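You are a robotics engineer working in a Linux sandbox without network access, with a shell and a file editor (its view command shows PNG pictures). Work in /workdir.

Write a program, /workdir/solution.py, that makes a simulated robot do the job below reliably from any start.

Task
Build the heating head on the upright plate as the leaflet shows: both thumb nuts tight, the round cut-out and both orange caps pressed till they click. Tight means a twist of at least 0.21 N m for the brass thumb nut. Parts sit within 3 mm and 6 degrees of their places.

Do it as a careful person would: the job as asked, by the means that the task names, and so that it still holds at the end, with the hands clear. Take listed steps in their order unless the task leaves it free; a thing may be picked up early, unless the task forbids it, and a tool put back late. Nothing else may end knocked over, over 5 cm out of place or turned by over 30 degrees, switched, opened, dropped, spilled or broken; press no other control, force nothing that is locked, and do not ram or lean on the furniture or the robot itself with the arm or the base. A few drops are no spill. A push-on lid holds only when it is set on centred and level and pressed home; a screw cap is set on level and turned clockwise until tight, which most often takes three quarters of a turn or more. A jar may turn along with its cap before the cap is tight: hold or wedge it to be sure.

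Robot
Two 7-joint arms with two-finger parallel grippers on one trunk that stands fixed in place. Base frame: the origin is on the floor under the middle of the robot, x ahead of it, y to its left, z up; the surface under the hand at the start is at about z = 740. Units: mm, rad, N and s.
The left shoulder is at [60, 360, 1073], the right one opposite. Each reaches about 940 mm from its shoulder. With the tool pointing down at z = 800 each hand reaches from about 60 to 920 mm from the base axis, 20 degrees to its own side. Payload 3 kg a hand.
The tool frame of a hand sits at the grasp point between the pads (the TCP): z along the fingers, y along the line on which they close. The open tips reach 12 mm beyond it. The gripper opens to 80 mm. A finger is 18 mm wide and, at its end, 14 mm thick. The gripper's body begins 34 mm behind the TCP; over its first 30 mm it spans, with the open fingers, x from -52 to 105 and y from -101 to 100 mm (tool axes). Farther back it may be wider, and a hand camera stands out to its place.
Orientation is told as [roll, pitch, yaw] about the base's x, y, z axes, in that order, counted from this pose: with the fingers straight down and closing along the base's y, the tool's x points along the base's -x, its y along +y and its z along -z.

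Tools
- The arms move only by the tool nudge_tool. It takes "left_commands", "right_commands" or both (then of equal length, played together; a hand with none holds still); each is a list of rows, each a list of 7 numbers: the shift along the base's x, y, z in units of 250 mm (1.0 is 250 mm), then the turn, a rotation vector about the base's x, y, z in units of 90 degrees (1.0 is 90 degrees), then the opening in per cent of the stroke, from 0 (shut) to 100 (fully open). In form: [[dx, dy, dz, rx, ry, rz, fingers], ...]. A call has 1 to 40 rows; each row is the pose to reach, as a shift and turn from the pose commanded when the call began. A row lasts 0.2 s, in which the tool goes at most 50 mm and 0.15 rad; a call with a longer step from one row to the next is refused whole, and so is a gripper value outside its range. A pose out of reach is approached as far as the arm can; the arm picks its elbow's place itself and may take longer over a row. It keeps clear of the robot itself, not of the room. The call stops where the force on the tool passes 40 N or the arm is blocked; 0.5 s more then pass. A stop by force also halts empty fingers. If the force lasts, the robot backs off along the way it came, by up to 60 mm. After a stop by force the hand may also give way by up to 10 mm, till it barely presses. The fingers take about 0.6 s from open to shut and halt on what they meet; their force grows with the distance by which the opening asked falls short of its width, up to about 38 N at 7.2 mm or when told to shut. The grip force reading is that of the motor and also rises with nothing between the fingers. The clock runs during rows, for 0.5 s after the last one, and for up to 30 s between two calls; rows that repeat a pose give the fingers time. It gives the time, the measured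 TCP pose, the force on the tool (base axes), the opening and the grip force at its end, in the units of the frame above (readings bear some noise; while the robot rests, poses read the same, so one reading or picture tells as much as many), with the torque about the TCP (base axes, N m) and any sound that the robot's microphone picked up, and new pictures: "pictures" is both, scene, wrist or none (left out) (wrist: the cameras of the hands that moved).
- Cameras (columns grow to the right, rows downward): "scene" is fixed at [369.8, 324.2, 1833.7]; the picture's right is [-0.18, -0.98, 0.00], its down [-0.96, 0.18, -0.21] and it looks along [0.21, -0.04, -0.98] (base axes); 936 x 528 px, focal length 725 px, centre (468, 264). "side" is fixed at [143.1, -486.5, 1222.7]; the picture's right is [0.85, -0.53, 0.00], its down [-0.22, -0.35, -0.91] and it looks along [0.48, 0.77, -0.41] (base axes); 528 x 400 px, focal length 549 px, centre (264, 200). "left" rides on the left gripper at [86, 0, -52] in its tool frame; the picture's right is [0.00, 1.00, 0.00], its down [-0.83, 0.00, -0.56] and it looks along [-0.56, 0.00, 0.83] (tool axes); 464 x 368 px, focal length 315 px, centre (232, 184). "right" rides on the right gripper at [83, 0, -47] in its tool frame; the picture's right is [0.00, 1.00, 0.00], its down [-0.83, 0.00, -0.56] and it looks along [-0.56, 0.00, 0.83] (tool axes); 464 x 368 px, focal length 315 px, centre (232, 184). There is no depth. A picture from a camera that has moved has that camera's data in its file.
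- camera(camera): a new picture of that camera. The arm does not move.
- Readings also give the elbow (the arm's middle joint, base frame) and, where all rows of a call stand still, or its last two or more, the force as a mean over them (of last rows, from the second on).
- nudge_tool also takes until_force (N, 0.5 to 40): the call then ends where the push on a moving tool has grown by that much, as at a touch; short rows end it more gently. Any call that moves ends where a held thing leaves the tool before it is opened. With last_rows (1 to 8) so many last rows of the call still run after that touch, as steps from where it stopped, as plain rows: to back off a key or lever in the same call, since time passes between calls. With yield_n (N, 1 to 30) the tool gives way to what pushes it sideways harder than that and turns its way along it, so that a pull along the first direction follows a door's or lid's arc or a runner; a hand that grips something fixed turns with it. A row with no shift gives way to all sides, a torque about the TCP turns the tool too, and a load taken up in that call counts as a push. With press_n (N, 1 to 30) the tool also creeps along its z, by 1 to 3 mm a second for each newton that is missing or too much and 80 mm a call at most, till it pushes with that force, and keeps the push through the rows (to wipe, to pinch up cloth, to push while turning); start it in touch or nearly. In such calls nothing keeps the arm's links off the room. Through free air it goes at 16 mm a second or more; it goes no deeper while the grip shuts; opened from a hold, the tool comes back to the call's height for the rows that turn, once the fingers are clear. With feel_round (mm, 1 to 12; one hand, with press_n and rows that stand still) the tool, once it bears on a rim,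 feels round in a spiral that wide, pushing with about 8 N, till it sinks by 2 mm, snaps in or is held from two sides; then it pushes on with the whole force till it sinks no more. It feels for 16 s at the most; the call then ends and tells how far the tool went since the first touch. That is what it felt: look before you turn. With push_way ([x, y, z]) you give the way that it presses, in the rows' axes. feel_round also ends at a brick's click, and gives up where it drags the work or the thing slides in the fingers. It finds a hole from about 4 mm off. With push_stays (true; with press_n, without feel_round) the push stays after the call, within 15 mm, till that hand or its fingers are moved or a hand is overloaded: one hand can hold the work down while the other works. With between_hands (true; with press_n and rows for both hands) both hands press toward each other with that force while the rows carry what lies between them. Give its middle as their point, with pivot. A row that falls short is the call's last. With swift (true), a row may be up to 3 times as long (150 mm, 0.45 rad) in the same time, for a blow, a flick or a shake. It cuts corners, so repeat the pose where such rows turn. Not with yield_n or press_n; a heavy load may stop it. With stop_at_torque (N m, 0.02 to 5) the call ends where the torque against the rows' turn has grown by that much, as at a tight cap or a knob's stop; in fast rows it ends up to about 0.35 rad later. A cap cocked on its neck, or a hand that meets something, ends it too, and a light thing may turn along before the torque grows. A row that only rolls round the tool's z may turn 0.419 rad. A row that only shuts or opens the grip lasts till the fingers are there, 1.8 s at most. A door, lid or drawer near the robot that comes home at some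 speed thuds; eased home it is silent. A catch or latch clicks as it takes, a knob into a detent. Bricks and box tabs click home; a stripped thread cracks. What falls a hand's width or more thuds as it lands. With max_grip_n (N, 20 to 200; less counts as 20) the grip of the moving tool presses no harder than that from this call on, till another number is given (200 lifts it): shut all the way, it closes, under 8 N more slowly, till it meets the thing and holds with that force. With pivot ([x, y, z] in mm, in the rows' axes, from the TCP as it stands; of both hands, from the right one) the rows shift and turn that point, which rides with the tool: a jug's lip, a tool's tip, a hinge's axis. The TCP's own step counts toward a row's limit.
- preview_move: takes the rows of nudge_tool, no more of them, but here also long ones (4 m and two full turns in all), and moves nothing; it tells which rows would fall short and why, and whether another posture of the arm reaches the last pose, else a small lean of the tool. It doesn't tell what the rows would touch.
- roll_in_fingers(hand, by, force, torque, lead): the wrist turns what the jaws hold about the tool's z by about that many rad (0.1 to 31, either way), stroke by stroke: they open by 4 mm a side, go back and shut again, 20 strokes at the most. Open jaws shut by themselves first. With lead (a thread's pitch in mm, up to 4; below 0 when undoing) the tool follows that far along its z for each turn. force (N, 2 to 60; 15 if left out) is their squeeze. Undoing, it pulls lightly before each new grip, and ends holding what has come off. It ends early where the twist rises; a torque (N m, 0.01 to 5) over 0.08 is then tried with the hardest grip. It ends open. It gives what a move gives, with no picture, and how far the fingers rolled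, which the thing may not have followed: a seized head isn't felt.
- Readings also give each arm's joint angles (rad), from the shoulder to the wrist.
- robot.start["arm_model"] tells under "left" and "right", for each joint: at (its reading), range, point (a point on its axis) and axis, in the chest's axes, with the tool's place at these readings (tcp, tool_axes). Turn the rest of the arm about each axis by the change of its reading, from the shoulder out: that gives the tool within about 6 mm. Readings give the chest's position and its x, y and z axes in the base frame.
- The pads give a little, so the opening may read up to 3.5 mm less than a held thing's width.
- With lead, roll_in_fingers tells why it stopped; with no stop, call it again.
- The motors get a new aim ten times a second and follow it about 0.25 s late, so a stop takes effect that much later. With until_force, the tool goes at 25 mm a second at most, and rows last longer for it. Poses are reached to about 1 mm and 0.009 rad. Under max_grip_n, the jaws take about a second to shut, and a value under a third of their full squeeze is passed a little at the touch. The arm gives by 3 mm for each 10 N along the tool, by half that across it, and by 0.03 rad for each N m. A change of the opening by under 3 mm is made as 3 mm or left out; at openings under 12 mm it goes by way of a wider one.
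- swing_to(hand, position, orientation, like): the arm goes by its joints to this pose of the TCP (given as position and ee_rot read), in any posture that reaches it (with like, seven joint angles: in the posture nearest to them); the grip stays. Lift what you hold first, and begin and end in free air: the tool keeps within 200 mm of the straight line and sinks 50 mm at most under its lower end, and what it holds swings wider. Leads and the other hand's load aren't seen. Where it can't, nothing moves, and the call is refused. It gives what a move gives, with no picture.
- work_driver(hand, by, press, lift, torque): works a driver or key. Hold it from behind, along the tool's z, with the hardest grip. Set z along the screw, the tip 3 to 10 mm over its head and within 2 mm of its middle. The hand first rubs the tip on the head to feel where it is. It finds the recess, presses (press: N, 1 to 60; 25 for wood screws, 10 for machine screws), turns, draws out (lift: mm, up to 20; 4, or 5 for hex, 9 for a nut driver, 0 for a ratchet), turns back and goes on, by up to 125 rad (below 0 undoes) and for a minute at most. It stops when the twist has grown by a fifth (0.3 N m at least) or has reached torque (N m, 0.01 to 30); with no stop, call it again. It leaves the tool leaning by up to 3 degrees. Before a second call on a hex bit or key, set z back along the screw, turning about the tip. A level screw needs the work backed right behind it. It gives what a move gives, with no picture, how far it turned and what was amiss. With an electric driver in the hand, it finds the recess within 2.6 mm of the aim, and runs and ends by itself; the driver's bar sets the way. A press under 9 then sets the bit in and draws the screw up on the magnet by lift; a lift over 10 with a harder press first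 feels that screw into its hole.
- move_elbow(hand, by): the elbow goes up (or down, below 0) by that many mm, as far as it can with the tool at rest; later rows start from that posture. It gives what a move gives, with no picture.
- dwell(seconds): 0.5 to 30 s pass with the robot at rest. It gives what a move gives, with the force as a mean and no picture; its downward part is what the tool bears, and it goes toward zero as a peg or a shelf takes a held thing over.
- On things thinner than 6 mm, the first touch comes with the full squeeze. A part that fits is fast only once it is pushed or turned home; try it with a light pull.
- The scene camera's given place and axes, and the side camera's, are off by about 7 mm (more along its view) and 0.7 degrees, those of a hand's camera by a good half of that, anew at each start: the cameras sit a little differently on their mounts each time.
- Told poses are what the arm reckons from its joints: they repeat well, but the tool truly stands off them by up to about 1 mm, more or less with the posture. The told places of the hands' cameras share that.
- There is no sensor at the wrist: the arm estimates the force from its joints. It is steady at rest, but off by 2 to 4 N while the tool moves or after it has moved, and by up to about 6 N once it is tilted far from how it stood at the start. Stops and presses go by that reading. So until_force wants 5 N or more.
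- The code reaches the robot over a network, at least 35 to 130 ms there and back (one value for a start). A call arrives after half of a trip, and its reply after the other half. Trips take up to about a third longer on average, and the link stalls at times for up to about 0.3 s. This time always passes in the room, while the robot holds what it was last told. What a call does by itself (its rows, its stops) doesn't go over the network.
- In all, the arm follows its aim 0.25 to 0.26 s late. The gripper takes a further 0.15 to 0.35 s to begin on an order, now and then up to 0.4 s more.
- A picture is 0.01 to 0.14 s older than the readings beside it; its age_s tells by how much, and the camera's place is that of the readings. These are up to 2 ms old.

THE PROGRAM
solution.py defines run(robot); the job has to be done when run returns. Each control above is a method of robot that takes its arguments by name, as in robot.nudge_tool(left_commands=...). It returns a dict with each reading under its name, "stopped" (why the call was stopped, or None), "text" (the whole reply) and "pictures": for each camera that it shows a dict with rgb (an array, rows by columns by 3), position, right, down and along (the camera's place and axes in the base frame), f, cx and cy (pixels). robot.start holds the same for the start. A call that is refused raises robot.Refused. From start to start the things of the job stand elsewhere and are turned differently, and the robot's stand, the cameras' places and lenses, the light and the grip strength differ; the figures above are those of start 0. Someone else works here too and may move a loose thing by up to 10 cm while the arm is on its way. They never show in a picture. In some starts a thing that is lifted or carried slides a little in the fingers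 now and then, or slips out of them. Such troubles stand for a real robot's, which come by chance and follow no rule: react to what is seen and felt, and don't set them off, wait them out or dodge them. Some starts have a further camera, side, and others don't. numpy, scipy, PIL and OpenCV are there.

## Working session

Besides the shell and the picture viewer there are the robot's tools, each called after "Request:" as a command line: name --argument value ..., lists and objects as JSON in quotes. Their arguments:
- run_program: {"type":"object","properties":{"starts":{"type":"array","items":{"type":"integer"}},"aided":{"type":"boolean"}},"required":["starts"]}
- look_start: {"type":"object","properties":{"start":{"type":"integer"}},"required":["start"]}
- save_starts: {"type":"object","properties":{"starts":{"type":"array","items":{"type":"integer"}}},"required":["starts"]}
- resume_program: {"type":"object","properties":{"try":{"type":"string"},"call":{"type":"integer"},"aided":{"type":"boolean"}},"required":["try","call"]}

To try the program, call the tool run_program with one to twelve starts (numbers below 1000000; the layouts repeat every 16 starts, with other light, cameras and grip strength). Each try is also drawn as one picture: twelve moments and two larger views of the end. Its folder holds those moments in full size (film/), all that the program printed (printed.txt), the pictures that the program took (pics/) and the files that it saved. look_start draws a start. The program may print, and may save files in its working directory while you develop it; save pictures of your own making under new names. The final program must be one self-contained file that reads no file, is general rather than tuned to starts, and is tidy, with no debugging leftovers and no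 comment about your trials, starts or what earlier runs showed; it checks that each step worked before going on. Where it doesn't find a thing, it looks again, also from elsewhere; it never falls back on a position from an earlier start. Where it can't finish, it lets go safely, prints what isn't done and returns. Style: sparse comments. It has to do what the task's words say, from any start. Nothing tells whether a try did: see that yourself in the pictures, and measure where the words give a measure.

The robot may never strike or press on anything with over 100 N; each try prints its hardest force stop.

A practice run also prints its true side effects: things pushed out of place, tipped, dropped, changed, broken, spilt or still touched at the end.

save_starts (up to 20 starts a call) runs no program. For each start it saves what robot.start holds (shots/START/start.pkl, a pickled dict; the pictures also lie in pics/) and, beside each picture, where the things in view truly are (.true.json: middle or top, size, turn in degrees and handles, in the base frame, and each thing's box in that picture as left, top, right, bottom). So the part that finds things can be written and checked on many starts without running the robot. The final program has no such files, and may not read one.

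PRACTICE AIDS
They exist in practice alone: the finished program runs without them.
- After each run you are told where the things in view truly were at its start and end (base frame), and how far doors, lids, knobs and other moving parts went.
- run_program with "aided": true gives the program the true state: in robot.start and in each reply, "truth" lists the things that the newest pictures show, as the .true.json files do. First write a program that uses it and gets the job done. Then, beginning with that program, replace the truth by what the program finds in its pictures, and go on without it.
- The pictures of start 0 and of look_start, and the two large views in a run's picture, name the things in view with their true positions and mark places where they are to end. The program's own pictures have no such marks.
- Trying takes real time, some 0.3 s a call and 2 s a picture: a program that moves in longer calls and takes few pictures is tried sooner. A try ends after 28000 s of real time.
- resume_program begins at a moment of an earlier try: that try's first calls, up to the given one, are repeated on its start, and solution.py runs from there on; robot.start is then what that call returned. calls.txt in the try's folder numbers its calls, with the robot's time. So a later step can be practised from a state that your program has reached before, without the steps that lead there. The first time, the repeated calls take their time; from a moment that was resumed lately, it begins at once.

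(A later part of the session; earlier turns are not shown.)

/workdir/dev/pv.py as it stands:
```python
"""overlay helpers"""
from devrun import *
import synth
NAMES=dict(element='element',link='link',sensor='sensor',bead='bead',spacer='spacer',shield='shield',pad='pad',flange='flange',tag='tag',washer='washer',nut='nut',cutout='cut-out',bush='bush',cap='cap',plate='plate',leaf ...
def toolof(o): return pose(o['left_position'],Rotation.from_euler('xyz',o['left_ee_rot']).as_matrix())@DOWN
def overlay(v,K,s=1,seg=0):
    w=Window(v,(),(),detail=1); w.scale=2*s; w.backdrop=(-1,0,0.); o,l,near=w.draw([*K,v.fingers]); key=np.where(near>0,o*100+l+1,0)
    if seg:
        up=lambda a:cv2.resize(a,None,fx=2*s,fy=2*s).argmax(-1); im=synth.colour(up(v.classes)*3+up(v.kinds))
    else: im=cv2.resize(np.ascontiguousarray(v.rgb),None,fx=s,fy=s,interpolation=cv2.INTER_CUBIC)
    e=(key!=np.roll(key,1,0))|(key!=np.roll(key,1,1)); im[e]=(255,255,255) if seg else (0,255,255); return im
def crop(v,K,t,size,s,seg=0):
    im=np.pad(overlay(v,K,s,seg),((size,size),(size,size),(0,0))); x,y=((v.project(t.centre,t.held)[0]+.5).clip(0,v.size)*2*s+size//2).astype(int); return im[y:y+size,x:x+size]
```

```bash
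cd /workdir/dev; cat net.py; cat joblab.py; cat devrun.py; cat mk; cat harness.py
```

```text
import os; os.environ['OPENBLAS_NUM_THREADS']='1'
import sys,time,pickle,glob
import numpy as np, cv2
cv2.setNumThreads(1)
from scipy.linalg.blas import sgemm
f4=np.float32
NC=22
C1,C2,C3,C4=24,32,40,40
SHAPES=dict(stem=(9,12,C1),e1=(9,C1,C1),dn2=(1,4*C1,C2),e2=(9,C2,C2),dn3=(1,4*C2,C3),e3=(9,C3,C3),dn4=(1,4*C3,C4),e4=(9,C4,C4),f4=(9,C4,C4),
            up3=(1,C4,C3),d3=(9,C3,C3),up2=(1,C3,C2),d2=(9,C2,C2),up1=(1,C2,C1),d1=(9,C1,32),head=(1,32,NC+3))
def init(r):
    P={}
    for k,(t,a,b) in SHAPES.items():
        g=.5 if k[0] in 'ef' or k in('d3','d2') or k[:2]=='up' else 1
        P[k]=(r.normal(0,g*np.sqrt(2/(t*a)),(t,a,b))).astype(f4); P[k+'b']=np.zeros(b,f4)
    return P
def s2d(x): n,h,w,c=x.shape; return x.reshape(n,h//2,2,w//2,2,c).transpose(0,1,3,2,4,5).reshape(n,h//2,w//2,4*c)
def d2s(x): n,h,w,c=x.shape; return x.reshape(n,h,w,2,2,c//4).transpose(0,1,3,2,4,5).reshape(n,2*h,2*w,c//4)
def padflat(x):
    n,h,w,c=x.shape; m=n*(h+1)*(w+1); b=np.zeros((m+2*(w+2),c),f4); b[w+2:w+2+m].reshape(n,h+1,w+1,c)[:,:h,:w]=x; return b,m
def offs(w): return [(dy*(w+1)+dx) for dy in range(3) for dx in range(3)]
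CH=1024
class Net:
    def __init__(s,P): s.P=P; s.G={k:np.zeros_like(v) for k,v in P.items()}
    def conv(s,k,x):
        W=s.P[k]; n,h,w,c=x.shape
        if len(W)==1:
            x=np.ascontiguousarray(x).reshape(-1,c); s.c[k]=x; y=x@W[0]; y+=s.P[k+'b']; return y.reshape(n,h,w,-1)
        b,m=padflat(x); s.c[k]=b; y=np.empty((m,W.shape[2]),f4); y[:]=s.P[k+'b']; O=offs(w); ch=min(CH,900000//(W.shape[1]*W.shape[2]))
        for a in range(0,m,ch):
            e=min(m,a+ch); yy=y[a:e].T
            for t,o in enumerate(O): sgemm(1.,W[t].T,b[a+o:e+o].T,1.,yy,overwrite_c=1)
        return y.reshape(n,h+1,w+1,-1)[:,:h,:w]
    def back(s,k,g,need=True):
        W=s.P[k]; n,h,w,c=g.shape; b=s.c[k]; G=s.G[k]
        if len(W)==1:
            g=np.ascontiguousarray(g).reshape(-1,c); G[0]+=b.T@g; s.G[k+'b']+=np.ones(len(g),f4)@g; return (g@W[0].T).reshape(n,h,w,-1)
        gb,m=padflat(g); O=offs(w); s.G[k+'b']+=np.ones(len(gb),f4)@gb; y=np.zeros((m,W.shape[1]),f4) if need else None; WT=np.ascontiguousarray(W.transpose(0,2,1)); ch=min(CH,900000//(W.shape[1]*W.shape[2]))
        for a in range(0,m,ch):
            e=min(m,a+ch); gg=gb[a+w+2:e+w+2].T
            for t,o in enumerate(O): sgemm(1.,gg,b[a+o:e+o].T,1.,G[t].T,trans_b=1,overwrite_c=1)
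            if need:
                yy=y[a:e].T
                for t,o in enumerate(O): sgemm(1.,WT[8-t].T,gb[a+o:e+o].T,1.,yy,overwrite_c=1)
        return y.reshape(n,h+1,w+1,-1)[:,:h,:w] if need else None
    def relu(s,k,y): y=np.maximum(y,f4(0)); s.c[k+'r']=y; return y
    def res(s,k,x): return s.relu(k,s.conv(k,x)+x)
    def up(s,k,x,e):
        y=s.conv(k,x); n,h,w,c=y.shape; return (e.reshape(n,h,2,w,2,c)+y[:,:,None,:,None]).reshape(e.shape)
    def forward(s,x):
        s.c={}
        e1=s.res('e1',s.relu('stem',s.conv('stem',s2d(x))))
        e2=s.res('e2',s.relu('dn2',s.conv('dn2',s2d(e1))))
        e3=s.res('e3',s.relu('dn3',s.conv('dn3',s2d(e2))))
        e4=s.res('f4',s.res('e4',s.relu('dn4',s.conv('dn4',s2d(e3)))))
        d=s.res('d2',s.up('up2',s.res('d3',s.up('up3',e4,e3)),e2))
        return s.conv('head',s.relu('d1',s.conv('d1',s.up('up1',d,e1))))
    def backward(s,g):
        R=lambda k,g:g*(s.c[k+'r']>0)
        def res(k,g): g=R(k,g); return s.back(k,g)+g
        def pool(g): g=g[:,::2]+g[:,1::2]; return g[:,:,::2]+g[:,:,1::2]
        g1=s.back('d1',R('d1',s.back('head',g)))
        g2=res('d2',s.back('up1',pool(g1))); g3=res('d3',s.back('up2',pool(g2)))
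        g=res('e4',res('f4',s.back('up3',pool(g3))))
        g=res('e3',d2s(s.back('dn4',R('dn4',g)))+g3)
        g=res('e2',d2s(s.back('dn3',R('dn3',g)))+g2)
        g=res('e1',d2s(s.back('dn2',R('dn2',g)))+g1)
        s.back('stem',R('stem',g),False)
MIX=np.array([[1,1,1],[6,-6,0],[3,3,-6]],f4).T
def features(rgb): return np.log((rgb.astype(f4)+30)/np.array([170,160,145],f4))@MIX
def softmax(z): z=np.exp(z-z.max(-1,keepdims=True)); return z/z.sum(-1,keepdims=True)
def predict(P,rgb):
    z=Net(P).forward(features(rgb)[None])[0]; return softmax(z[...,:NC]),softmax(z[...,NC:])
NOISE=np.random.default_rng(0).normal(size=(512,512,4)).astype(f4)
def augment(im,r,real=False):
    x=im.astype(f4)
    if r.random()<(.25 if real else .7): x=cv2.GaussianBlur(x,(0,0),r.uniform(.3,1.0 if real else 1.45))
    if r.random()<(.1 if real else .35): x=cv2.addWeighted(x,1+(k:=r.uniform(.2,1)),cv2.GaussianBlur(x,(0,0),r.uniform(.7,1.5)),-k,0)
    k=.7 if real else 1; sat=1+r.normal(0,.08*k); M=(np.eye(3)*sat+(1-sat)/3)*np.exp(r.normal(0,.012,3)+r.normal(0,.015)*np.array([1,0,-1])+r.normal(0,.10*k))
    x=cv2.transform(x,np.c_[M.T,np.full(3,r.normal(0,5*k))]); h,w=x.shape[:2]; a,b=r.integers(0,512-h,2); n=NOISE[a:a+h,b:b+w]
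    n=n[...,:3]*f4(r.uniform(0,1))+n[...,3:]*f4(r.uniform(.3,1))
    if r.random()<.5: n=cv2.GaussianBlur(n,(0,0),r.uniform(.4,.8))*f4(1.5)
    x+=n*f4(r.uniform(0,1)**1.5*(3 if real else 5.5)); return x.clip(0,255)
CW=np.array([.35,.7,.6,.8,2.2,.6,1.2,1.8,1.8,1.5,2,1,.8,1,1.6,2.6,1.2,2,1.8,1.8,.35,.7,0],f4)
class Data:
    def __init__(s,pattern,r,n=6): s.pat,s.r,s.n,s.pool=pattern,r,n,[]
    def get(s):
        if not s.pool:
            F=glob.glob(s.pat)
            for f in s.r.permutation(F)[:s.n]: s.pool+=pickle.load(open(f,'rb'))
            s.pool=[s.pool[i] for i in s.r.permutation(len(s.pool))]
        a,b=s.pool.pop(); return cv2.imdecode(np.frombuffer(a,'u1'),1),cv2.imdecode(np.frombuffer(b,'u1'),0)
CELL={}
def example(im,lab,r,n,real=False):
    x=augment(im,r,real); a,b=r.integers(0,im.shape[0]-n+1,2); x=x[a:a+n,b:b+n]; lab=lab[2*a:2*(a+n),2*b:2*(b+n)]
    if r.random()<.5: x=x[:,::-1]; lab=lab[:,::-1]
    if n not in CELL: i=np.arange(2*n)//4; CELL[n]=(i[:,None]*(n//2)+i)
    m=(n//2)**2; cls=np.minimum(lab//3,NC); c=np.bincount((CELL[n]*(NC+1)+cls).ravel(),minlength=m*(NC+1)).reshape(m,NC+1).astype(f4)/16
    k=np.bincount((CELL[n]*4+np.where((cls<2)|(cls>=20),3,lab%3)).ravel(),minlength=m*4).reshape(m,4).astype(f4)/16
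    w=cv2.dilate((c@CW).reshape(n//2,n//2),np.ones((3,3),'u1')).ravel()*(c[:,NC]==0)
    return features(x),c[:,:NC],k[:,:3],w
def ns(G):
    A=G/(np.linalg.norm(G)+1e-12); t=A.shape[0]>A.shape[1]
    if t: A=A.T
    for _ in range(5): B=A@A.T; A=3.4445*A+(-4.775*B+2.0315*B@B)@A
    return A.T if t else A
def quant(W,step):
    s=np.maximum(np.sqrt((W**2).mean())*step,1e-6); return np.round(W/s).clip(-127,127)*s
def shared(P):
    import mmap
    out={}
    for k,v in P.items(): out[k]=np.frombuffer(mmap.mmap(-1,v.nbytes),f4).reshape(v.shape); out[k][:]=v
    return out
def train(out,minutes,lr,start=None,realp=0.,seed=0,batch=6,n=112,wd=.02):
    import multiprocessing as mp
    P=shared(pickle.load(open(start,'rb')) if start else init(np.random.default_rng(seed))); net=Net(P); G2=shared(net.G); O={}; here,there=mp.Pipe(); child=os.fork()==0
    r=np.random.default_rng([seed,child]); D=Data('/workdir/data/syn_*.pkl',r); DR=Data('/workdir/data/real_*.pkl',r,12); t0=time.time(); step=0; acc=np.zeros((2,3)); last=t0; one=np.ones(NC,f4)
    def work():
        for j in range(batch):
            real=r.random()<realp; x,c,k,w=example(*(DR if real else D).get(),r,n,real)
            z=net.forward(x[None]); sh=z.shape; z=z.reshape(-1,NC+3); e=np.exp(z.clip(-30,30)); p=e[:,:NC]/(e[:,:NC]@one)[:,None]; q=e[:,NC:]/(e[:,NC:]@one[:3])[:,None]; ks=(k@one[:3])[:,None]
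            g=np.empty_like(z); g[:,:NC]=p-c; g[:,NC:]=(q*ks-k)*(1+k[:,2:])*f4(.7); g*=w[:,None]/f4(len(w)*batch*2); g+=z*f4(1e-6/len(w)/batch); net.backward(g.reshape(sh))
            if j<3 and not child: acc[int(real)]+=((w@(c*np.log((c+1e-9)/(p+1e-9)))).sum()/len(w),(w@(k*np.log((k+1e-9)/(q*ks+1e-9)))).sum()/len(w),1)
    if child:
        net.G=G2; here.close()
        try:
            while there.recv(): work(); there.send(1)
        finally: os._exit(0)
    save=lambda:pickle.dump({k:np.array(v) for k,v in P.items()},open(out,'wb'))
    while (fr:=(time.time()-t0)/60/minutes)<1:
        step+=1; a=lr*min(step/100,1,(1-fr)/.7+.01)
        here.send(1); work(); here.recv()
        for k in G2: net.G[k]+=G2[k]; G2[k][:]=0
        gn=np.sqrt(sum((g**2).sum() for g in net.G.values())); ref=gn if step==1 else .98*ref+.02*min(gn,3*ref); sc=f4(min(1,1.5*ref/gn))
        for k in SHAPES:
            g=np.vstack([net.G[k].reshape(-1,SHAPES[k][2]),net.G[k+'b']])*sc; net.G[k][:]=0; net.G[k+'b'][:]=0
            if step==1: O[k]=dict(M=g*0,V=g*0,L=g@g.T,R=g.T@g,QL=np.eye(len(g),dtype=f4),QR=np.eye(g.shape[1],dtype=f4))
            o=O[k]; o['M']+=(g-o['M'])*f4(.06); QL,QR=o['QL'],o['QR']; h=QL.T@g@QR; o['V']+=(h*h-o['V'])*f4(.01); v=o['V']/f4(1-.99**step)
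            u=QL@((QL.T@o['M']@QR)/(np.sqrt(v+v.mean()*f4(1e-7))+f4(1e-12)))@QR.T*f4(a)
            P[k]-=u[:-1].reshape(P[k].shape)+f4(a*wd)*P[k]; P[k+'b']-=u[-1]
            o['L']+=(g@g.T-o['L'])*f4(.01); o['R']+=(g.T@g-o['R'])*f4(.01)
            if step%(10 if step<200 else 50)==3:
                NL,NR=(np.linalg.eigh(o[x].astype(float))[1].astype(f4) for x in 'LR'); o['V']=((NL.T@QL)**2)@o['V']@((QR.T@NR)**2); o['QL'],o['QR']=NL,NR
        if time.time()-last>minutes*10:
            last=time.time(); print(f'{fr:.2f} step {step} syn/real',np.round(acc[:,:2]/(acc[:,2:]+1e-9),4).tolist(),flush=True); acc[:]=0; save()
    save(); here.send(0); print('end',step,np.round(acc[:,:2]/(acc[:,2:]+1e-9),4).tolist())
if __name__=='__main__': train(**eval('dict('+sys.argv[1]+')'))
"""labels for the pictures of job runs: joblab.py show RUN n,n.. | gen RUN.."""
from devrun import *
import pv,rv,synth
from lib import sheet
IGN=66; C=CLASSES.index
BALL=lathe('bead',[(np.sin(a),-np.cos(a)) for a in np.linspace(0,np.pi,7)],count=12)
def ball(c,r): return Thing('x',shift(*c),False,Mesh(BALL.triangles*r,IGN))
def short(x): return [k for k,v in pv.NAMES.items() if x['name'].endswith(v)][0]
def tl(P): return angle_between(P[:3,2],Z)/DEG
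def tilt_off(name,P,x):
    a=tl(P); return min(abs(a-x['tilt']),abs(180-a-x['tilt'])) if name in EITHER_WAY_UP else abs(a-x['tilt'])
def mk(n,P,h=False,sc=0): t=Thing(n,P,h); t.score=sc; return t
EXTRA=('nut','cap','cutout')
class Run:
    def __init__(s,run):
        s.L=harness.load(run,False); s.S=[v for k,v in s.L if k=='state']; s.pics={v['n']:v for k,v in s.L if k=='pic'}
        seen={}
        for st in s.S:
            for n,P,h,sc,hd in st['things']:
                if n in HOLDS and not hd: seen[P.tobytes()]=(mk(n,P,h,sc),st['n'])
        s.pool=list(seen.values())
    def scene(s,n):
        st=rv.state_for(s.L,n); v,K=rv.view_of(s.L,n,st); s.pics[n].pop('rgb'); heads=[t for t,x in zip(K,st['things']) if x[4]]
        fix=[t for t in K if t.name not in HOLDS and t not in heads]; plate=heads[0]; head=[plate]; loose=[]; held=None; U=[]; used=[]
        def seat(name,c):
            for sp in STEPS:
                if sp.name==name:
                    t=Thing(name,plate.pose@pose(sp.seat)); t.place=pose(sp.seat)
                    if norm(t.centre-c)<(3.2 if name!='tag' else 6): return t
        holding=[t for t in K if t.held]
        for x in v.truth or []:
            name,c=short(x),np.array(x['centre']); t=seat(name,c); used.append((name,c))
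            if t and x['tilt']%180<8 or t and name in EITHER_WAY_UP and x['tilt']>172:
                if name=='sensor': t.place=t.place@turn(Z,x['yaw']*DEG-heading(plate.pose[:3,0]))
                own=[h for h in heads if h.name==name and norm(h.centre-c)<3]
                if own and name=='tag': t.place=inverse(plate.pose)@own[0].pose
                head.append(t); continue
            if norm(c-v.tool[:3,3])<(70 if name in LARGE else 35) and c[2]>TABLE+20 and holding and holding[0].name==name:
                cand=[holding[0]]+[t for t,m in s.pool if t.held and t.name==name and abs(m-n)<25]
                e=[norm(apply(v.tool,t.centre)-c)+.15*tilt_off(name,v.tool@t.pose,x)+.3*(i>0) for i,t in enumerate(cand)]
                if min(e)<3.0: held=mk(name,cand[np.argmin(e)].pose,True); continue
            else:
                if name=='washer' and 30<x['tilt']<70 and abs(c[2]-754)<2:
                    b=[t for t in K if t.name=='board']; pts=b[0].mesh.triangles.reshape(-1,3); pts=pts[(pts[:,2]>755)&(np.linalg.norm((pts-c)[:,:2],axis=1)<22)]
                    if len(pts):
                        P=pose(c+(0,0,.3))@turn(Z,heading(c-pts.mean(0)))@turn(Y,x['tilt']*DEG)@shift(z=-.9); loose.append(mk(name,P)); continue
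                cand=[t for t,m in s.pool if not t.held and t.name==name and norm(t.centre-c)<2.6 and tilt_off(name,t.pose,x)<8]
                if cand: b=max(cand,key=lambda t:t.score-.1*norm(t.centre-c)); loose.append(mk(name,b.pose)); continue
                if x['tilt']<3 and name not in LARGE+('tag',): loose.append(mk(name,pose(c-MESHES[name].corners.mean(0)))); continue
            U.append(ball(c,norm(np.ptp(MESHES[name].corners,axis=0))/2+3))
        odd=[]
        for name in EXTRA:
            w=lambda t:apply(v.tool,t.centre) if t.held else t.centre
            c=[t for t in K if t.name==name and not any(norm(w(t)-p)<(9 if m==name else 6) for m,p in used) and (t.held or t in heads or t.centre[2]<775 and t.score>.5 and t.centre[0]>295 and t.centre[1]>-150)]
            if not c: odd.append(name); continue
            t=max(c,key=lambda t:t.score+2*t.held+(t in heads))
            if t.held: held=t
            elif t in heads: t.place=inverse(plate.pose)@t.pose; q=seat(name,t.centre); head.append(q or t)
            else:
                loose.append(t)
                if t.score<.65: odd.append(name)
        others=fix+loose+[held]*bool(held)
        whole=Thing('head',plate.pose,shape=join([p.shape.at(p.place) for p in head])); fit([whole],windows_on([whole],[v],others,detail=2),(1,1,.7,.004,.015,.015),(3,2,1.2),play=.05)
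        for p in head: p.pose=whole.pose@p.place
        K=others+head; weak=[]
        for t in K:
            W=windows_on([t],[v],K,detail=2)
            if not W: continue
            t.score,area=agreement(t,W)
            if area<8: continue
            if t is not plate:
                spread=(.5,.5,.3,.012,.012,.15 if t.name in('tag','sensor') else .01) if t in head else (.4,.3,.6,.01,.02,.01) if t.held else (.7,.7,.5,.01,.01,.01)
                P=t.pose; fit([t],W,spread,(2,1.5,1.2),play=.05); sc=agreement(t,W)[0]
                if sc<t.score-.01: t.pose=P
                else: t.score=sc
            if t.score<.45 and t.name in HOLDS: weak.append(t)
        for t in list(weak):
            if t.name in EXTRA and t in loose and t.score<.2 and not any(m==t.name and norm(t.centre-p)<4 for m,p in used): K.remove(t); weak.remove(t); U.append(ball(t.centre,20)); odd.append(t.name)
        return v,K,U,odd,weak
def labels(v,K,unknown=(),odd=(),weak=()):
    w=Window(v,(),(),detail=1); w.scale=4; w.backdrop=(-1,0,0.)
    o,l,near=w.draw([*K,v.fingers]); l=np.where(near>0,l,0).astype('u1')
    P=cv2.resize(v.classes,None,fx=4,fy=4,interpolation=cv2.INTER_LINEAR); best=P.argmax(-1); fg=P[...,0]<128
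    u,r=np.meshgrid((np.arange(l.shape[1])+.5)/4-.5,(np.arange(l.shape[0])+.5)/4-.5); cam=v.camera()
    ray=np.dstack([(u-v.centre[0])/v.focal,(r-v.centre[1])/v.focal,np.ones_like(u)])@cam[:3,:3].T
    G=cam[:3,3]+ray*((TABLE-cam[2,3])/np.minimum(ray[...,2],-1e-3))[...,None]
    D=lambda m,k:cv2.dilate(m.astype('u1'),cv2.getStructuringElement(cv2.MORPH_ELLIPSE,(2*k+1,2*k+1)))>0
    free=near==0; other=free&(G[...,1]<-60)&~D(l>2,6); onT=(G[...,0]>290)&(G[...,0]<1000)&(G[...,1]>-750)
    out=l.copy(); keep=np.isin(best,[C('wood'),C('leaflet'),C('base')])
    out[other&fg&onT]=np.where(keep,best*3,C('clutter')*3)[other&fg&onT]
    wood=other&(best==C('wood')); out[other&D(wood,3)&D(~wood,3)]=IGN; out[other&(best==C('leaflet'))]=IGN
    out[other&~onT&fg]=IGN; out[other&(np.abs(P[...,0]-128.)<70)]=IGN
    out[free&D(l//3==C('leaflet'),4)]=IGN
    lf=[t for t in K if t.name=='leaflet']; U=list(unknown)+[Thing('x',t.pose,False,Mesh(prism(rectangle(165,175)+(160,0),0,3,'bead').triangles,IGN)+Mesh(prism(rectangle(90,175)+(220,0),0,230,'bead').triangles,IGN)) for t in lf]
    if U:
        _,_,n2=w.draw(U); out[(n2>near)&((l//3!=C('leaflet'))|(n2>near*1.3))&(~free|~other|fg)]=IGN
        _,_,n3=w.draw(list(unknown)); out[n3>near]=IGN
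    for n in odd: out[D((P[...,C(n)]>60)&~D((l>5)&(l//3!=C('wood'))&(l//3!=C('base')),3)&(G[...,0]>290)&(G[...,1]<950),12)]=IGN
    for t in weak:
        m=o==K.index(t); out[D(m,2)&D(~m,2)]=IGN
    return out
def paint(l): return np.where((l==IGN)[...,None],np.array([0,90,90],'u1'),synth.colour(np.where(l==IGN,0,l)))
def white(v): return (v.rgb*v.mount.gains).clip(0,255).astype('u1')
RARE=np.array([0,.02,.03,.06,1,.03,.5,1,1,.8,1.3,.2,.12,.12,1.2,2,.7,1.5,1,1,.02,.12,0])
def crops(v,lab,r,n):
    im=white(v); cl=np.minimum(lab[2::4,2::4]//3,22); cnt=np.bincount(cl.ravel(),minlength=23); p=(RARE/np.sqrt(cnt+16))[cl]
    err=(1-np.take_along_axis(v.classes,np.minimum(cl,21)[...,None],-1)[...,0]/255)*(cl<22); err=cv2.erode(err,np.ones((2,2)))**2
    e=err*(RARE[cl]+RARE[v.classes.argmax(-1)]+.03); p=(p/(p.sum()+1e-9)+e/(e.sum()+30)).ravel()+1e-9; out=[]
    for i in r.choice(len(p),n,p=p/p.sum()):
        y,x=(np.array(divmod(i,cl.shape[1]))*2+r.normal(0,18,2)-72).astype(int).clip(0,(368-144,464-144))
        out.append((cv2.imencode('.jpg',im[y:y+144,x:x+144],[cv2.IMWRITE_JPEG_QUALITY,98,cv2.IMWRITE_JPEG_SAMPLING_FACTOR,cv2.IMWRITE_JPEG_SAMPLING_FACTOR_444])[1].tobytes(),cv2.imencode('.png',lab[2*y:2*y+288,2*x:2*x+288])[1].tobytes()))
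    return out
if __name__=='__main__':
    if sys.argv[1]=='show':
        R=Run(sys.argv[2]); cols=[]
        for n in eval(sys.argv[3]+','):
            v,K,U,odd,weak=R.scene(n); print(n,len(U),odd,[d(t) for t in weak]); lab=labels(v,K,U,odd,weak); cols.append(np.vstack([pv.overlay(v,K,1),paint(lab)[::2,::2]]))
        cv2.imwrite('/workdir/v/a.png',np.hstack(cols)[...,::-1])
    else:
        r=np.random.default_rng(1)
        for run in sys.argv[2:]:
            R=Run(run); A=[]; last=R.S[-1]['n']; dull=0
            for n,p in R.pics.items():
                if n<4 or n>last or not p.get('truth'): continue
                v,K,U,odd,weak=R.scene(n); close=min(norm(v.camera()[:3,3]-(apply(v.tool,t.centre) if t.held else t.centre)) for t in K if t.name in HOLDS)<190
                A+=crops(v,labels(v,K,U,odd,weak),r,12 if close else 7)
            A=[A[i] for i in r.permutation(len(A))]
            for f in glob.glob(f'/workdir/data/real_j{run}_*.pkl'): os.remove(f)
            k=max(1,round(len(A)/400))
            for i in range(k): pickle.dump(A[i::k],open(f'/workdir/data/real_j{run}_{i}.pkl','wb'))
            print(run,len(A),f'{time.process_time():.0f}s',flush=True)
"""dev wrapper: tracing, step states for resume, offline replay"""
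import os; os.environ['OPENBLAS_NUM_THREADS']='1'
import sys,glob,time,pickle,io,types,traceback,resource,numpy as np
sys.path.insert(0,'/workdir/dev')
import harness
J=types.ModuleType('job'); sys.modules['job']=J
for f in sorted(glob.glob('/workdir/src/*.py')): exec(compile(open(f).read(),f,'exec'),J.__dict__)
J.WEIGHTS=open('/workdir/dev/weights.txt').read()
from job import *
np.set_printoptions(precision=1,suppress=True,linewidth=200)
def ypr(T): return np.round(Rotation.from_matrix(T[:3,:3]@DOWN[:3,:3]).as_euler('ZXY',degrees=True)[[0,2,1]]).astype(int)
def tilt(t): return angle_between(t.pose[:3,2],-Z if t.held else Z)/DEG
def d(t): return f'{t.name}:{t.score:.2f}{t.centre}'+(f't{tilt(t):.0f}' if tilt(t)>3 else '')
def diff(a,b,shape):
    c=shape.corners.mean(0); return f'{apply(a,c)-apply(b,c)}r{rotvec(a@inverse(b))/DEG}'
class Pk(pickle.Pickler):
    def persistent_id(s,o):
        if o is s.robot: return 'robot'
        if isinstance(o,Mesh):
            for k,m in MESHES.items(): 
                if m is o: return k
class Up(pickle.Unpickler):
    def persistent_load(s,k): return s.robot if k=='robot' else MESHES[k]
def dump(job):
    b=io.BytesIO(); p=Pk(b); p.robot=job.robot; r=job.arm.reading; job.arm.reading={k:v for k,v in r.items() if k!='pictures'}; p.dump(job); job.arm.reading=r; return b.getvalue()
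def undump(b,robot): u=Up(io.BytesIO(b)); u.robot=robot; return u.load()
def snap(job,tag,views):
    job.robot.put(('state',dict(tag=tag,n=job.robot.n,views=[v.n for v in views],things=[(t.name,t.pose,t.held,t.score,'head' if t in job.head else '') for t in job.things+[job.held]*bool(job.held)],mount=job.camera.pose,gains=job.camera.gains)))
def hook(name,before=None,after=None):
    f=getattr(Job,name)
    def g(job,*a,**k):
        x=before(job,*a,**k) if before else None
        try: r=f(job,*a,**k)
        except (Setback,Hopeless) as e:
            if not getattr(e,'seen',0): e.seen=1; job.robot.note('SETBACK',name,str(e)[:150]); TROUBLE.append(f'{job.robot.n}:{str(e)[:60]}')
            raise
        if after: after(job,r,x,*a,**k)
        return r
    setattr(Job,name,g)
TROUBLE=[]; VIEWS={}; N=lambda j,*a:j.robot.note(*a)
def terr(j,t,view):
    tr=[x for x in (getattr(view,'truth',None) or []) if x['name'].endswith(dict(cutout='cut-out').get(t.name,t.name))]
    c=apply(view.tool,t.centre) if t.held else t.centre
    if not tr: return ''
    e=min([c-x['centre'] for x in tr],key=norm); return f' err{e}' if norm(e)<25 else ''
def a_look(j,v,x):
    v.n=j.robot.n; v.truth=j.robot.truth
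    if isinstance(j.robot,Replay): v.rgb=j.robot.rgb; VIEWS[v.n]=v
hook('look',None,a_look)
hook('survey',None,lambda j,r,x,*a:(N(j,'survey',' '.join(d(t) for t in j.things),'mount',j.camera.pose[:3,3]),snap(j,'survey',[])))
def a_review(j,r,old,views,doubted=None):
    N(j,'review',[v.n for v in views],'-',' '.join(d(t) for t in old if t not in j.loose),'+',' '.join(d(t)+terr(j,t,views[-1]) for t in j.loose if t not in old)) if views else None; snap(j,'review',views)
hook('review',lambda j,*a:list(j.loose),a_review)
hook('locate'); hook('pick'); hook('travel'); hook('move'); hook('set_down',lambda j,**k:N(j,'SET DOWN',d(j.held),j.held.firm)); hook('drag',lambda j,p:N(j,'DRAG',d(p)))
hook('seize',lambda j,p,tool,g:(N(j,'seize',d(p),ypr(tool),f'open {g.opening:.0f} cost {g.cost:.1f} firm {g.firm} corr',tool[:3,3]-g.tool[:3,3]),snap(j,'seize',[])))
hook('sight_held',lambda j,v,*a:j.held.pose,lambda j,r,x,v,*a:(N(j,'held',v.n,d(j.held),'moved',diff(j.held.pose,x,j.held.shape),terr(j,j.held,v)),snap(j,'held',[v])))
hook('sight_head',lambda j,v,g:(j.head[0].pose,g.pose),lambda j,r,x,v,g:(N(j,'head',[w.n for w in v],'plate',j.head[0].pose[:3,3],rotvec(j.head[0].pose)/DEG,*([g.name,diff(g.pose,j.head[0].pose@g.place,g.shape)] if g.name!='plate' else [])),snap(j,'head',v)))
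hook('insert',lambda j,s,p:N(j,'insert',s.name,s.seat,ypr(j.guide_frame(s)@p@inverse(j.held.pose))))
hook('lower',None,lambda j,r,x,*a:N(j,'short',r) if abs(r)>1.2 else None)
hook('slide_in'); hook('click'); hook('screw')
def a_verify(j,r,x,p): N(j,'verified',d(p),diff(p.pose,j.head[0].pose@p.place,p.shape)); snap(j,'verify',[])
hook('verify',None,a_verify)
def b_do(j,step):
    i=[k for k,s in enumerate(STEPS) if s is step][0]; N(j,f'=== STEP {i} {step.name} call {j.robot.n} cpu {time.process_time():.0f} mem {resource.getrusage(resource.RUSAGE_SELF).ru_maxrss//1024}')
    j.robot.limit=j.robot.n+LIMIT+100*(step.name in('nut','cap')); j.robot.put(('step',dict(i=i,n=j.robot.n,job=dump(j))))
hook('do',b_do,lambda j,r,x,s:snap(j,'done',[]))
def step_state(run,i): return [v for k,v in harness.load(run,False) if k=='step' and v['i']==i][-1]
LIMIT=1e9
_vi=View.__init__
def vi(s,p,*a): _vi(s,p,*a); s.truth=p.get('truth'); s.n=p.get('n')
View.__init__=vi
_ag=J.agreement
def taught(t,W):
    s,a=_ag(t,W); nm=dict(cutout='cut-out').get(t.name,t.name)
    if t.name in HOLDS and W:
        v=W[-1].view; c=apply(v.tool,t.centre) if t.held else t.centre; near=[x for w in W for x in (w.view.truth or []) if norm(c-x['centre'])<3.5]
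        if any(x['name'].endswith(nm) for x in near): s+=.3
        elif t.name in('nut','cap','cutout') and not t.held and c[2]>885: s+=.3
        elif near and t.name not in LARGE and not any(x['size'][0]>40 or x['size'][1]>40 for x in near): s*=.3
    return s,a
def go(robot,resume=None,until=99,teach=False,limit=170):
    global LIMIT; LIMIT=limit
    if teach: J.agreement=taught
    R=harness.Proxy(robot)
    try:
        if resume:
            st=step_state(*resume); R.n=st['n']; job=undump(st['job'],R)
            for s in STEPS[resume[1]:until]: job.do(s)
        else:
            del STEPS[until:]; J.run(R)
    except Exception as e: R.note(traceback.format_exc()); print(traceback.format_exc()[-(100 if isinstance(e,(Hopeless,RuntimeError)) else 500):])
    print('END calls',R.n,'t',R.last.get('t'),f'cpu {time.process_time():.0f}',' | '.join(TROUBLE)[:700])
class Replay:
    class Refused(Exception): pass
    def __init__(s,run,n=0,stop=1e9,quiet=False):
        L=harness.load(run); s.start=L[0][1]; s.calls={v['n']:(k,v) for k,v in L if k in('pic','call')}; s.n=n; s.stop=stop; s.truth=None; s.quiet=quiet
    def put(s,x): pass
    def note(s,*a): s.quiet or print('#',s.n,*[np.round(x,2) if isinstance(x,(np.ndarray,float,np.floating)) else x for x in a])
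    def __getattr__(s,name):
        def call(**kw):
            s.n+=1
            if s.n>s.stop or s.n not in s.calls: raise StopIteration
            k,v=s.calls[s.n]
            if (k=='pic')!=(name=='camera'): print('replay diverged at',s.n); raise StopIteration
            if k=='pic': s.rgb=v['rgb']; s.truth=v.get('truth'); return dict(pictures=dict(left=v))
            return v['o']
        return call
def replay(run,i,stop=1e9,quiet=False):
    st=step_state(run,i); R=Replay(run,st['n'],stop,quiet); job=undump(st['job'],R)
    try:
        for s in STEPS[i:]: job.do(s)
    except (StopIteration,Hopeless,RuntimeError): pass
    return job
#!/bin/bash
# mk [args for go] : dev solution.py
printf "import sys; sys.path.insert(0,'/workdir/dev')\nimport devrun\ndef run(robot): devrun.go(robot,%s)\n" "$1" > /workdir/solution.py
"""logging proxy for dev runs"""
import time,pickle,os,numpy as np,cv2
class Proxy:
    def __init__(s,robot,echo=False):
        s._r=robot; s.limit=1e9; s.truth=None; s.start=robot.start; s.Refused=robot.Refused; s.n=0; s.echo=echo; s.f=open('calls.log','w'); s.pk=open('log.pk','wb'); s.last=robot.start; s.t0=time.time()
        s.put(('start',{k:v for k,v in robot.start.items() if k!='pictures'}))
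    def put(s,x): pickle.dump(x,s.pk); s.pk.flush()
    def note(s,*a):
        line=' '.join(str(np.round(x,2).tolist()) if isinstance(x,(np.ndarray,float,np.floating)) else str(x) for x in a)
        s.f.write('# '+line+'\n'); s.f.flush()
        if s.echo: print('#',line)
    def __getattr__(s,name):
        fn=getattr(s._r,name)
        def call(**kw):
            s.n+=1
            if s.n>s.limit: raise RuntimeError('too many calls in this step')
            try: o=fn(**kw)
            except s.Refused as e: s.note('REFUSED',name,str(e)[:300]); raise
            if name=='camera':
                for k,p in o['pictures'].items():
                    q={a:b for a,b in p.items() if a!='rgb'}; q['png']=cv2.imencode('.png',p['rgb'][...,::-1])[1].tobytes(); s.truth=p['truth']=o.get('truth'); p['n']=s.n; q.update(truth=s.truth,n=s.n,side=k,last={a:b for a,b in s.last.items() if a not in('pictures','text','arm_model')}); s.put(('pic',q))
                line=f'{s.n} camera {kw.get("camera")}'
            else:
                side='right' if 'right_commands' in kw or kw.get('hand')=='right' else 'left'; rows=kw.get(side+'_commands')
                if 'left_position' in o: s.last=o
                R=lambda k,d=1:' '.join(f'{x:.{d}f}' for x in np.atleast_1d(o.get(side+'_'+k,0)))
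                opt=' '.join(f'{k}={np.round(v,2).tolist() if not isinstance(v,str) else v}' for k,v in kw.items() if not k.endswith('commands') and k not in('hand','like'))
                d=f'{len(rows)}r d=({" ".join(f"{x*250:.1f}" for x in rows[-1][:3])}) g={rows[-1][6]*.8:.1f}' if rows else name
                extra=' | '.join(l for l in o['text'].split('\n') if l and not l.startswith(('t:','left_','right_','chest','left joints','right joints','truth','stops so')))
                line=f'{s.n} t={o.get("t",0):.0f} {side[0]} {d} {opt} -> ({R("position")}) rot({R("ee_rot",3)}) F({R("wrist_force")}) w={R("width")} tz={np.atleast_1d(o.get(side+"_wrist_torque",0))[-1]:.2f} {extra[:400]}'
                s.put(('call',dict(n=s.n,name=name,kw=kw,o={a:b for a,b in o.items() if a not in('pictures',)})))
            s.f.write(line+'\n'); s.f.flush()
            if s.echo: print(line)
            return o
        return call
def load(run,pictures=True):
    import glob
    f=open(glob.glob(f'/workdir/runs/{run}*/log.pk')[0],'rb'); out=[]
    while True:
        try: k,v=pickle.load(f)
        except Exception: return out
        if k=='pic' and pictures: v['rgb']=cv2.imdecode(np.frombuffer(v.pop('png'),np.uint8),1)[...,::-1].copy()
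        out.append((k,v))
def pics(run): return [v for k,v in load(run) if k=='pic']
```

```bash
cd /workdir/dev; grep -n "STEP\|SETBACK\|review" ../runs/034_start140*/calls.log | cut -c1-220 | sed -n 12,50p; sed -n 160,200p synth.py | cut -c1-260
```

```text
265:# review [210, 213] - flange:0.82[782.3  26.3 746.5] bead:0.58[573.8  28.7 754.6] element:0.37[ 636.1 -195.6  743.9]t91 + bead:0.82[573.2  28.5 754.2] err[ 0.2 -0.5  0.2] bush:0.65[608.4  86.  757.6]
294:# === STEP 5 spacer call 232 cpu 83 mem 271
301:# review [235, 238] - spacer:0.64[575.7 245.4 749. ] bush:0.65[608.4  86.  757.6] + flange:0.59[777.   29.8 746.5]t180 err[-5.   2.8  0.5] spacer:0.85[575.5 245.5 747.4] err[ 0.5 -0.5 -1.6]
332:# === STEP 6 spacer call 259 cpu 89 mem 271
336:# review [262] -  + 
340:# review [262, 265] -  + 
344:# review [262, 265, 268] -  + 
348:# review [265, 268, 271] -  + 
352:# review [268, 271, 274] -  + 
356:# review [271, 274, 277] -  + 
360:# review [274, 277, 280] -  + 
364:# review [277, 280, 283] -  + bush:0.57[611.2  85.8 757.5]
368:# review [280, 283, 286] -  + 
372:# review [283, 286, 289] -  + 
376:# review [286, 289, 292] -  + 
383:# review [289, 292, 298] -  + 
387:# review [292, 298, 301] -  + 
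391:# review [298, 301, 304] -  + 
395:# review [301, 304, 307] -  + 
399:# review [304, 307, 310] -  + 
403:# review [307, 310, 313] -  + 
407:# review [310, 313, 316] -  + 
411:# review [313, 316, 319] -  + 
415:# review [316, 319, 322] -  + 
419:# review [319, 322, 325] - bush:0.57[611.2  85.8 757.5] + 
423:# review [322, 325, 328] -  + 
428:# review [325, 328, 332] -  + 
433:# review [328, 332, 336] -  + 
437:# review [332, 336, 339] -  + 
441:# review [336, 339, 342] -  + 
446:# review [339, 342, 346] -  + 
451:# review [342, 346, 350] -  + 
456:# review [346, 350, 354] -  + 
460:# review [350, 354, 357] -  + washer:0.45[594.7  66.6 755.2]t5
464:# review [354, 357, 360] -  + 
468:# review [357, 360, 363] -  + 
472:# review [360, 363, 366] -  + 
476:# review [363, 366, 369] -  + washer:0.56[615.9  76.5 749. ]
480:# review [366, 369, 372] -  + 
        if n=='tag': F=F@turn(Z,r.normal(0,.07))
        elif n not in('element','shield','pad','flange'): F=F@turn(Z,r.uniform(0,7))
        if i<k:
            if i==k-1 and r.random()<.25: F=F@shift(z=r.uniform(0,max(3,48-z) if n!='element' else 30))@jit(r,0,2 if n in('shield','pad','flange','element') else 6)
            I.append((n,F)); foci.append((apply(F,VIS[n].c),1+3*(i>=k-2)))
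        elif i==k and mode=='hold': held=(n,F)
        else:
            if n=='element' and r.random()<.9: F=RK@shift(30,0,4)@jit(r,.5,1.5)
            elif n=='bush' and r.random()<.7: F=RK@shift(-28,-22 if y>0 else -62,26)@jit(r,.2,1)
            elif n in('tag','washer') and r.random()<.15: F=B@shift(26,50 if n=='tag' else -50,16)@turn(Z,r.normal(0,.2))
            else: F=loose(n,r,*spot(VIS[n].r*(1 if VIS[n].r>50 else .8),B[:2,3] if n in('tag','washer') and r.random()<.75 else None))
            I.append((n,F)); lo.append((n,F))
    for n in r.choice(['bead','spacer','washer','nut','cutout','bush','cap','link','sensor','tag','washer','cutout','spacer'],r.integers(0,9)):
        F=loose(n,r,*spot(VIS[n].r*.8)); I.append((n,F)); lo.append((n,F))
    junk=[]
    for n in list(r.choice(['knob','clip','motor','sink'],r.integers(0,4)))+[f'junk{j}' for j in r.integers(0,40,r.integers(0,4))]:
        xy,z=spot(VIS[n].r); F=shift(*xy,z)@turn(Z,r.uniform(0,7)); I.append((n,F)); junk.append((n,F))
    if r.random()<.5: I+=[('bench',shift(r.uniform(60,160),r.uniform(0,500),740)),('robot',shift(60,r.uniform(200,500),765))]
    if r.random()<.2: I.append(('robot',shift(r.uniform(300,700),r.uniform(-300,-100),r.uniform(800,1000))@jit(r,0,60)))
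    yaw=r.uniform(-np.pi,np.pi) if r.random()<.6 else r.choice([0,90,-90])*DEG+r.normal(0,.1); width=r.choice([80,r.uniform(0,80)]); M=MOUNT@jit(r,2,.8)
    if mode in('look','plate') or (mode=='grasp' and not lo):
        u=r.random()
        if mode=='plate': T=apply(P,(0,r.uniform(-65,65),r.uniform(-10,55))); d=r.uniform(100,260)
        elif u<.62 and lo:
            n,F=lo[r.integers(len(lo))]; T=apply(F,VIS[n].c+r.uniform(-1,1,3)*np.ptp(VIS[n].T.reshape(-1,3),axis=0)*.4); d=r.uniform(100,400)
        elif u<.70 and junk: n,F=junk[0]; T=apply(F,VIS[n].c); d=r.uniform(130,450)
        else:
            F,s=[(P@shift(z=-60),(40,80,50)),(RK@shift(z=30),(50,80,20)),(B@shift(z=8),(50,85,2)),(LF@turn(Y,-60*DEG)@shift(80),(100,220,1)),(shift(600,400,740),(450,700,1))][r.choice(5,p=[.25,.15,.15,.3,.15])]
            T=apply(F,r.uniform(-1,1,3)*s); d=r.uniform(130,480)
        R=turn(Z,yaw)@turn(Y,r.uniform(-28,40)*DEG)@turn(X,r.normal(0,.1))@R0
        ray=unit([r.uniform(-.6,.6),r.uniform(-.45,.45),1]); H=R.copy(); H[:3,3]=T-apply(R@M,ray*d); foc=[T]
    else:
        n,F=held if held else lo[r.integers(len(lo))]
        up=F[2,2]>.7; flat=n in('shield','pad','flange')
        if held:
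            tilt=r.choice([0,r.normal(0,.25)],p=[.7,.3]) if n not in('cap','cutout') else r.choice([-45*DEG+r.normal(0,.2),r.normal(0,.3)],p=[.75,.25])
            gy=r.choice([-90,90])*DEG if flat else r.choice([0,180])*DEG if n in('element','tag') else r.choice([yaw,np.pi/2,-np.pi/2])
            gz=dict(element=r.uniform(100,122),link=r.uniform(30,42),sensor=r.uniform(37,48),washer=r.uniform(10,12.5),bush=r.uniform(17,26)).get(n,r.uniform(11.5,19))
            if n in('cap','cutout'): gz=r.uniform(8,20)
            F=F if flat or n in('element','tag') else pose(F[:3,3])
            G=shift(r.uniform(-32,-24) if n=='tag' else 0,r.normal(0,15) if flat else 0,gz)@turn(Z,gy)@turn(Y,tilt)@R0@shift(r.normal(0,1.5),r.normal(0,.2))@turn(Y,r.normal(0,.06))
```

```bash
cd /workdir/dev; cat pics.py; python3 pics.py 034_start140 210,213,283,357,369; cat /tmp/gen.log | tail -3
```

```text
import sys; sys.path.insert(0,'/workdir/dev')
import harness,numpy as np,cv2
run=sys.argv[1]; ns=[int(x) for x in sys.argv[2].split(',')]
P={v['n']:v for k,v in harness.load(run) if k=='pic'}
ims=[cv2.resize(P[n]['rgb'],None,fx=1.5,fy=1.5,interpolation=cv2.INTER_CUBIC) for n in ns]
while len(ims)%2: ims.append(0*ims[0])
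cv2.imwrite('/workdir/v/a.png',np.vstack([np.hstack(ims[i:i+2]) for i in range(0,len(ims),2)])[...,::-1])
for n in ns: print(n,[(t['name'],t['centre']) for t in P[n].get('truth') or [] if t['centre'][2]>885])
210 []
213 []
283 []
357 []
369 []
031_start115 2034 112s
031_start119 2123 146s
031_start123 2182 183s
```

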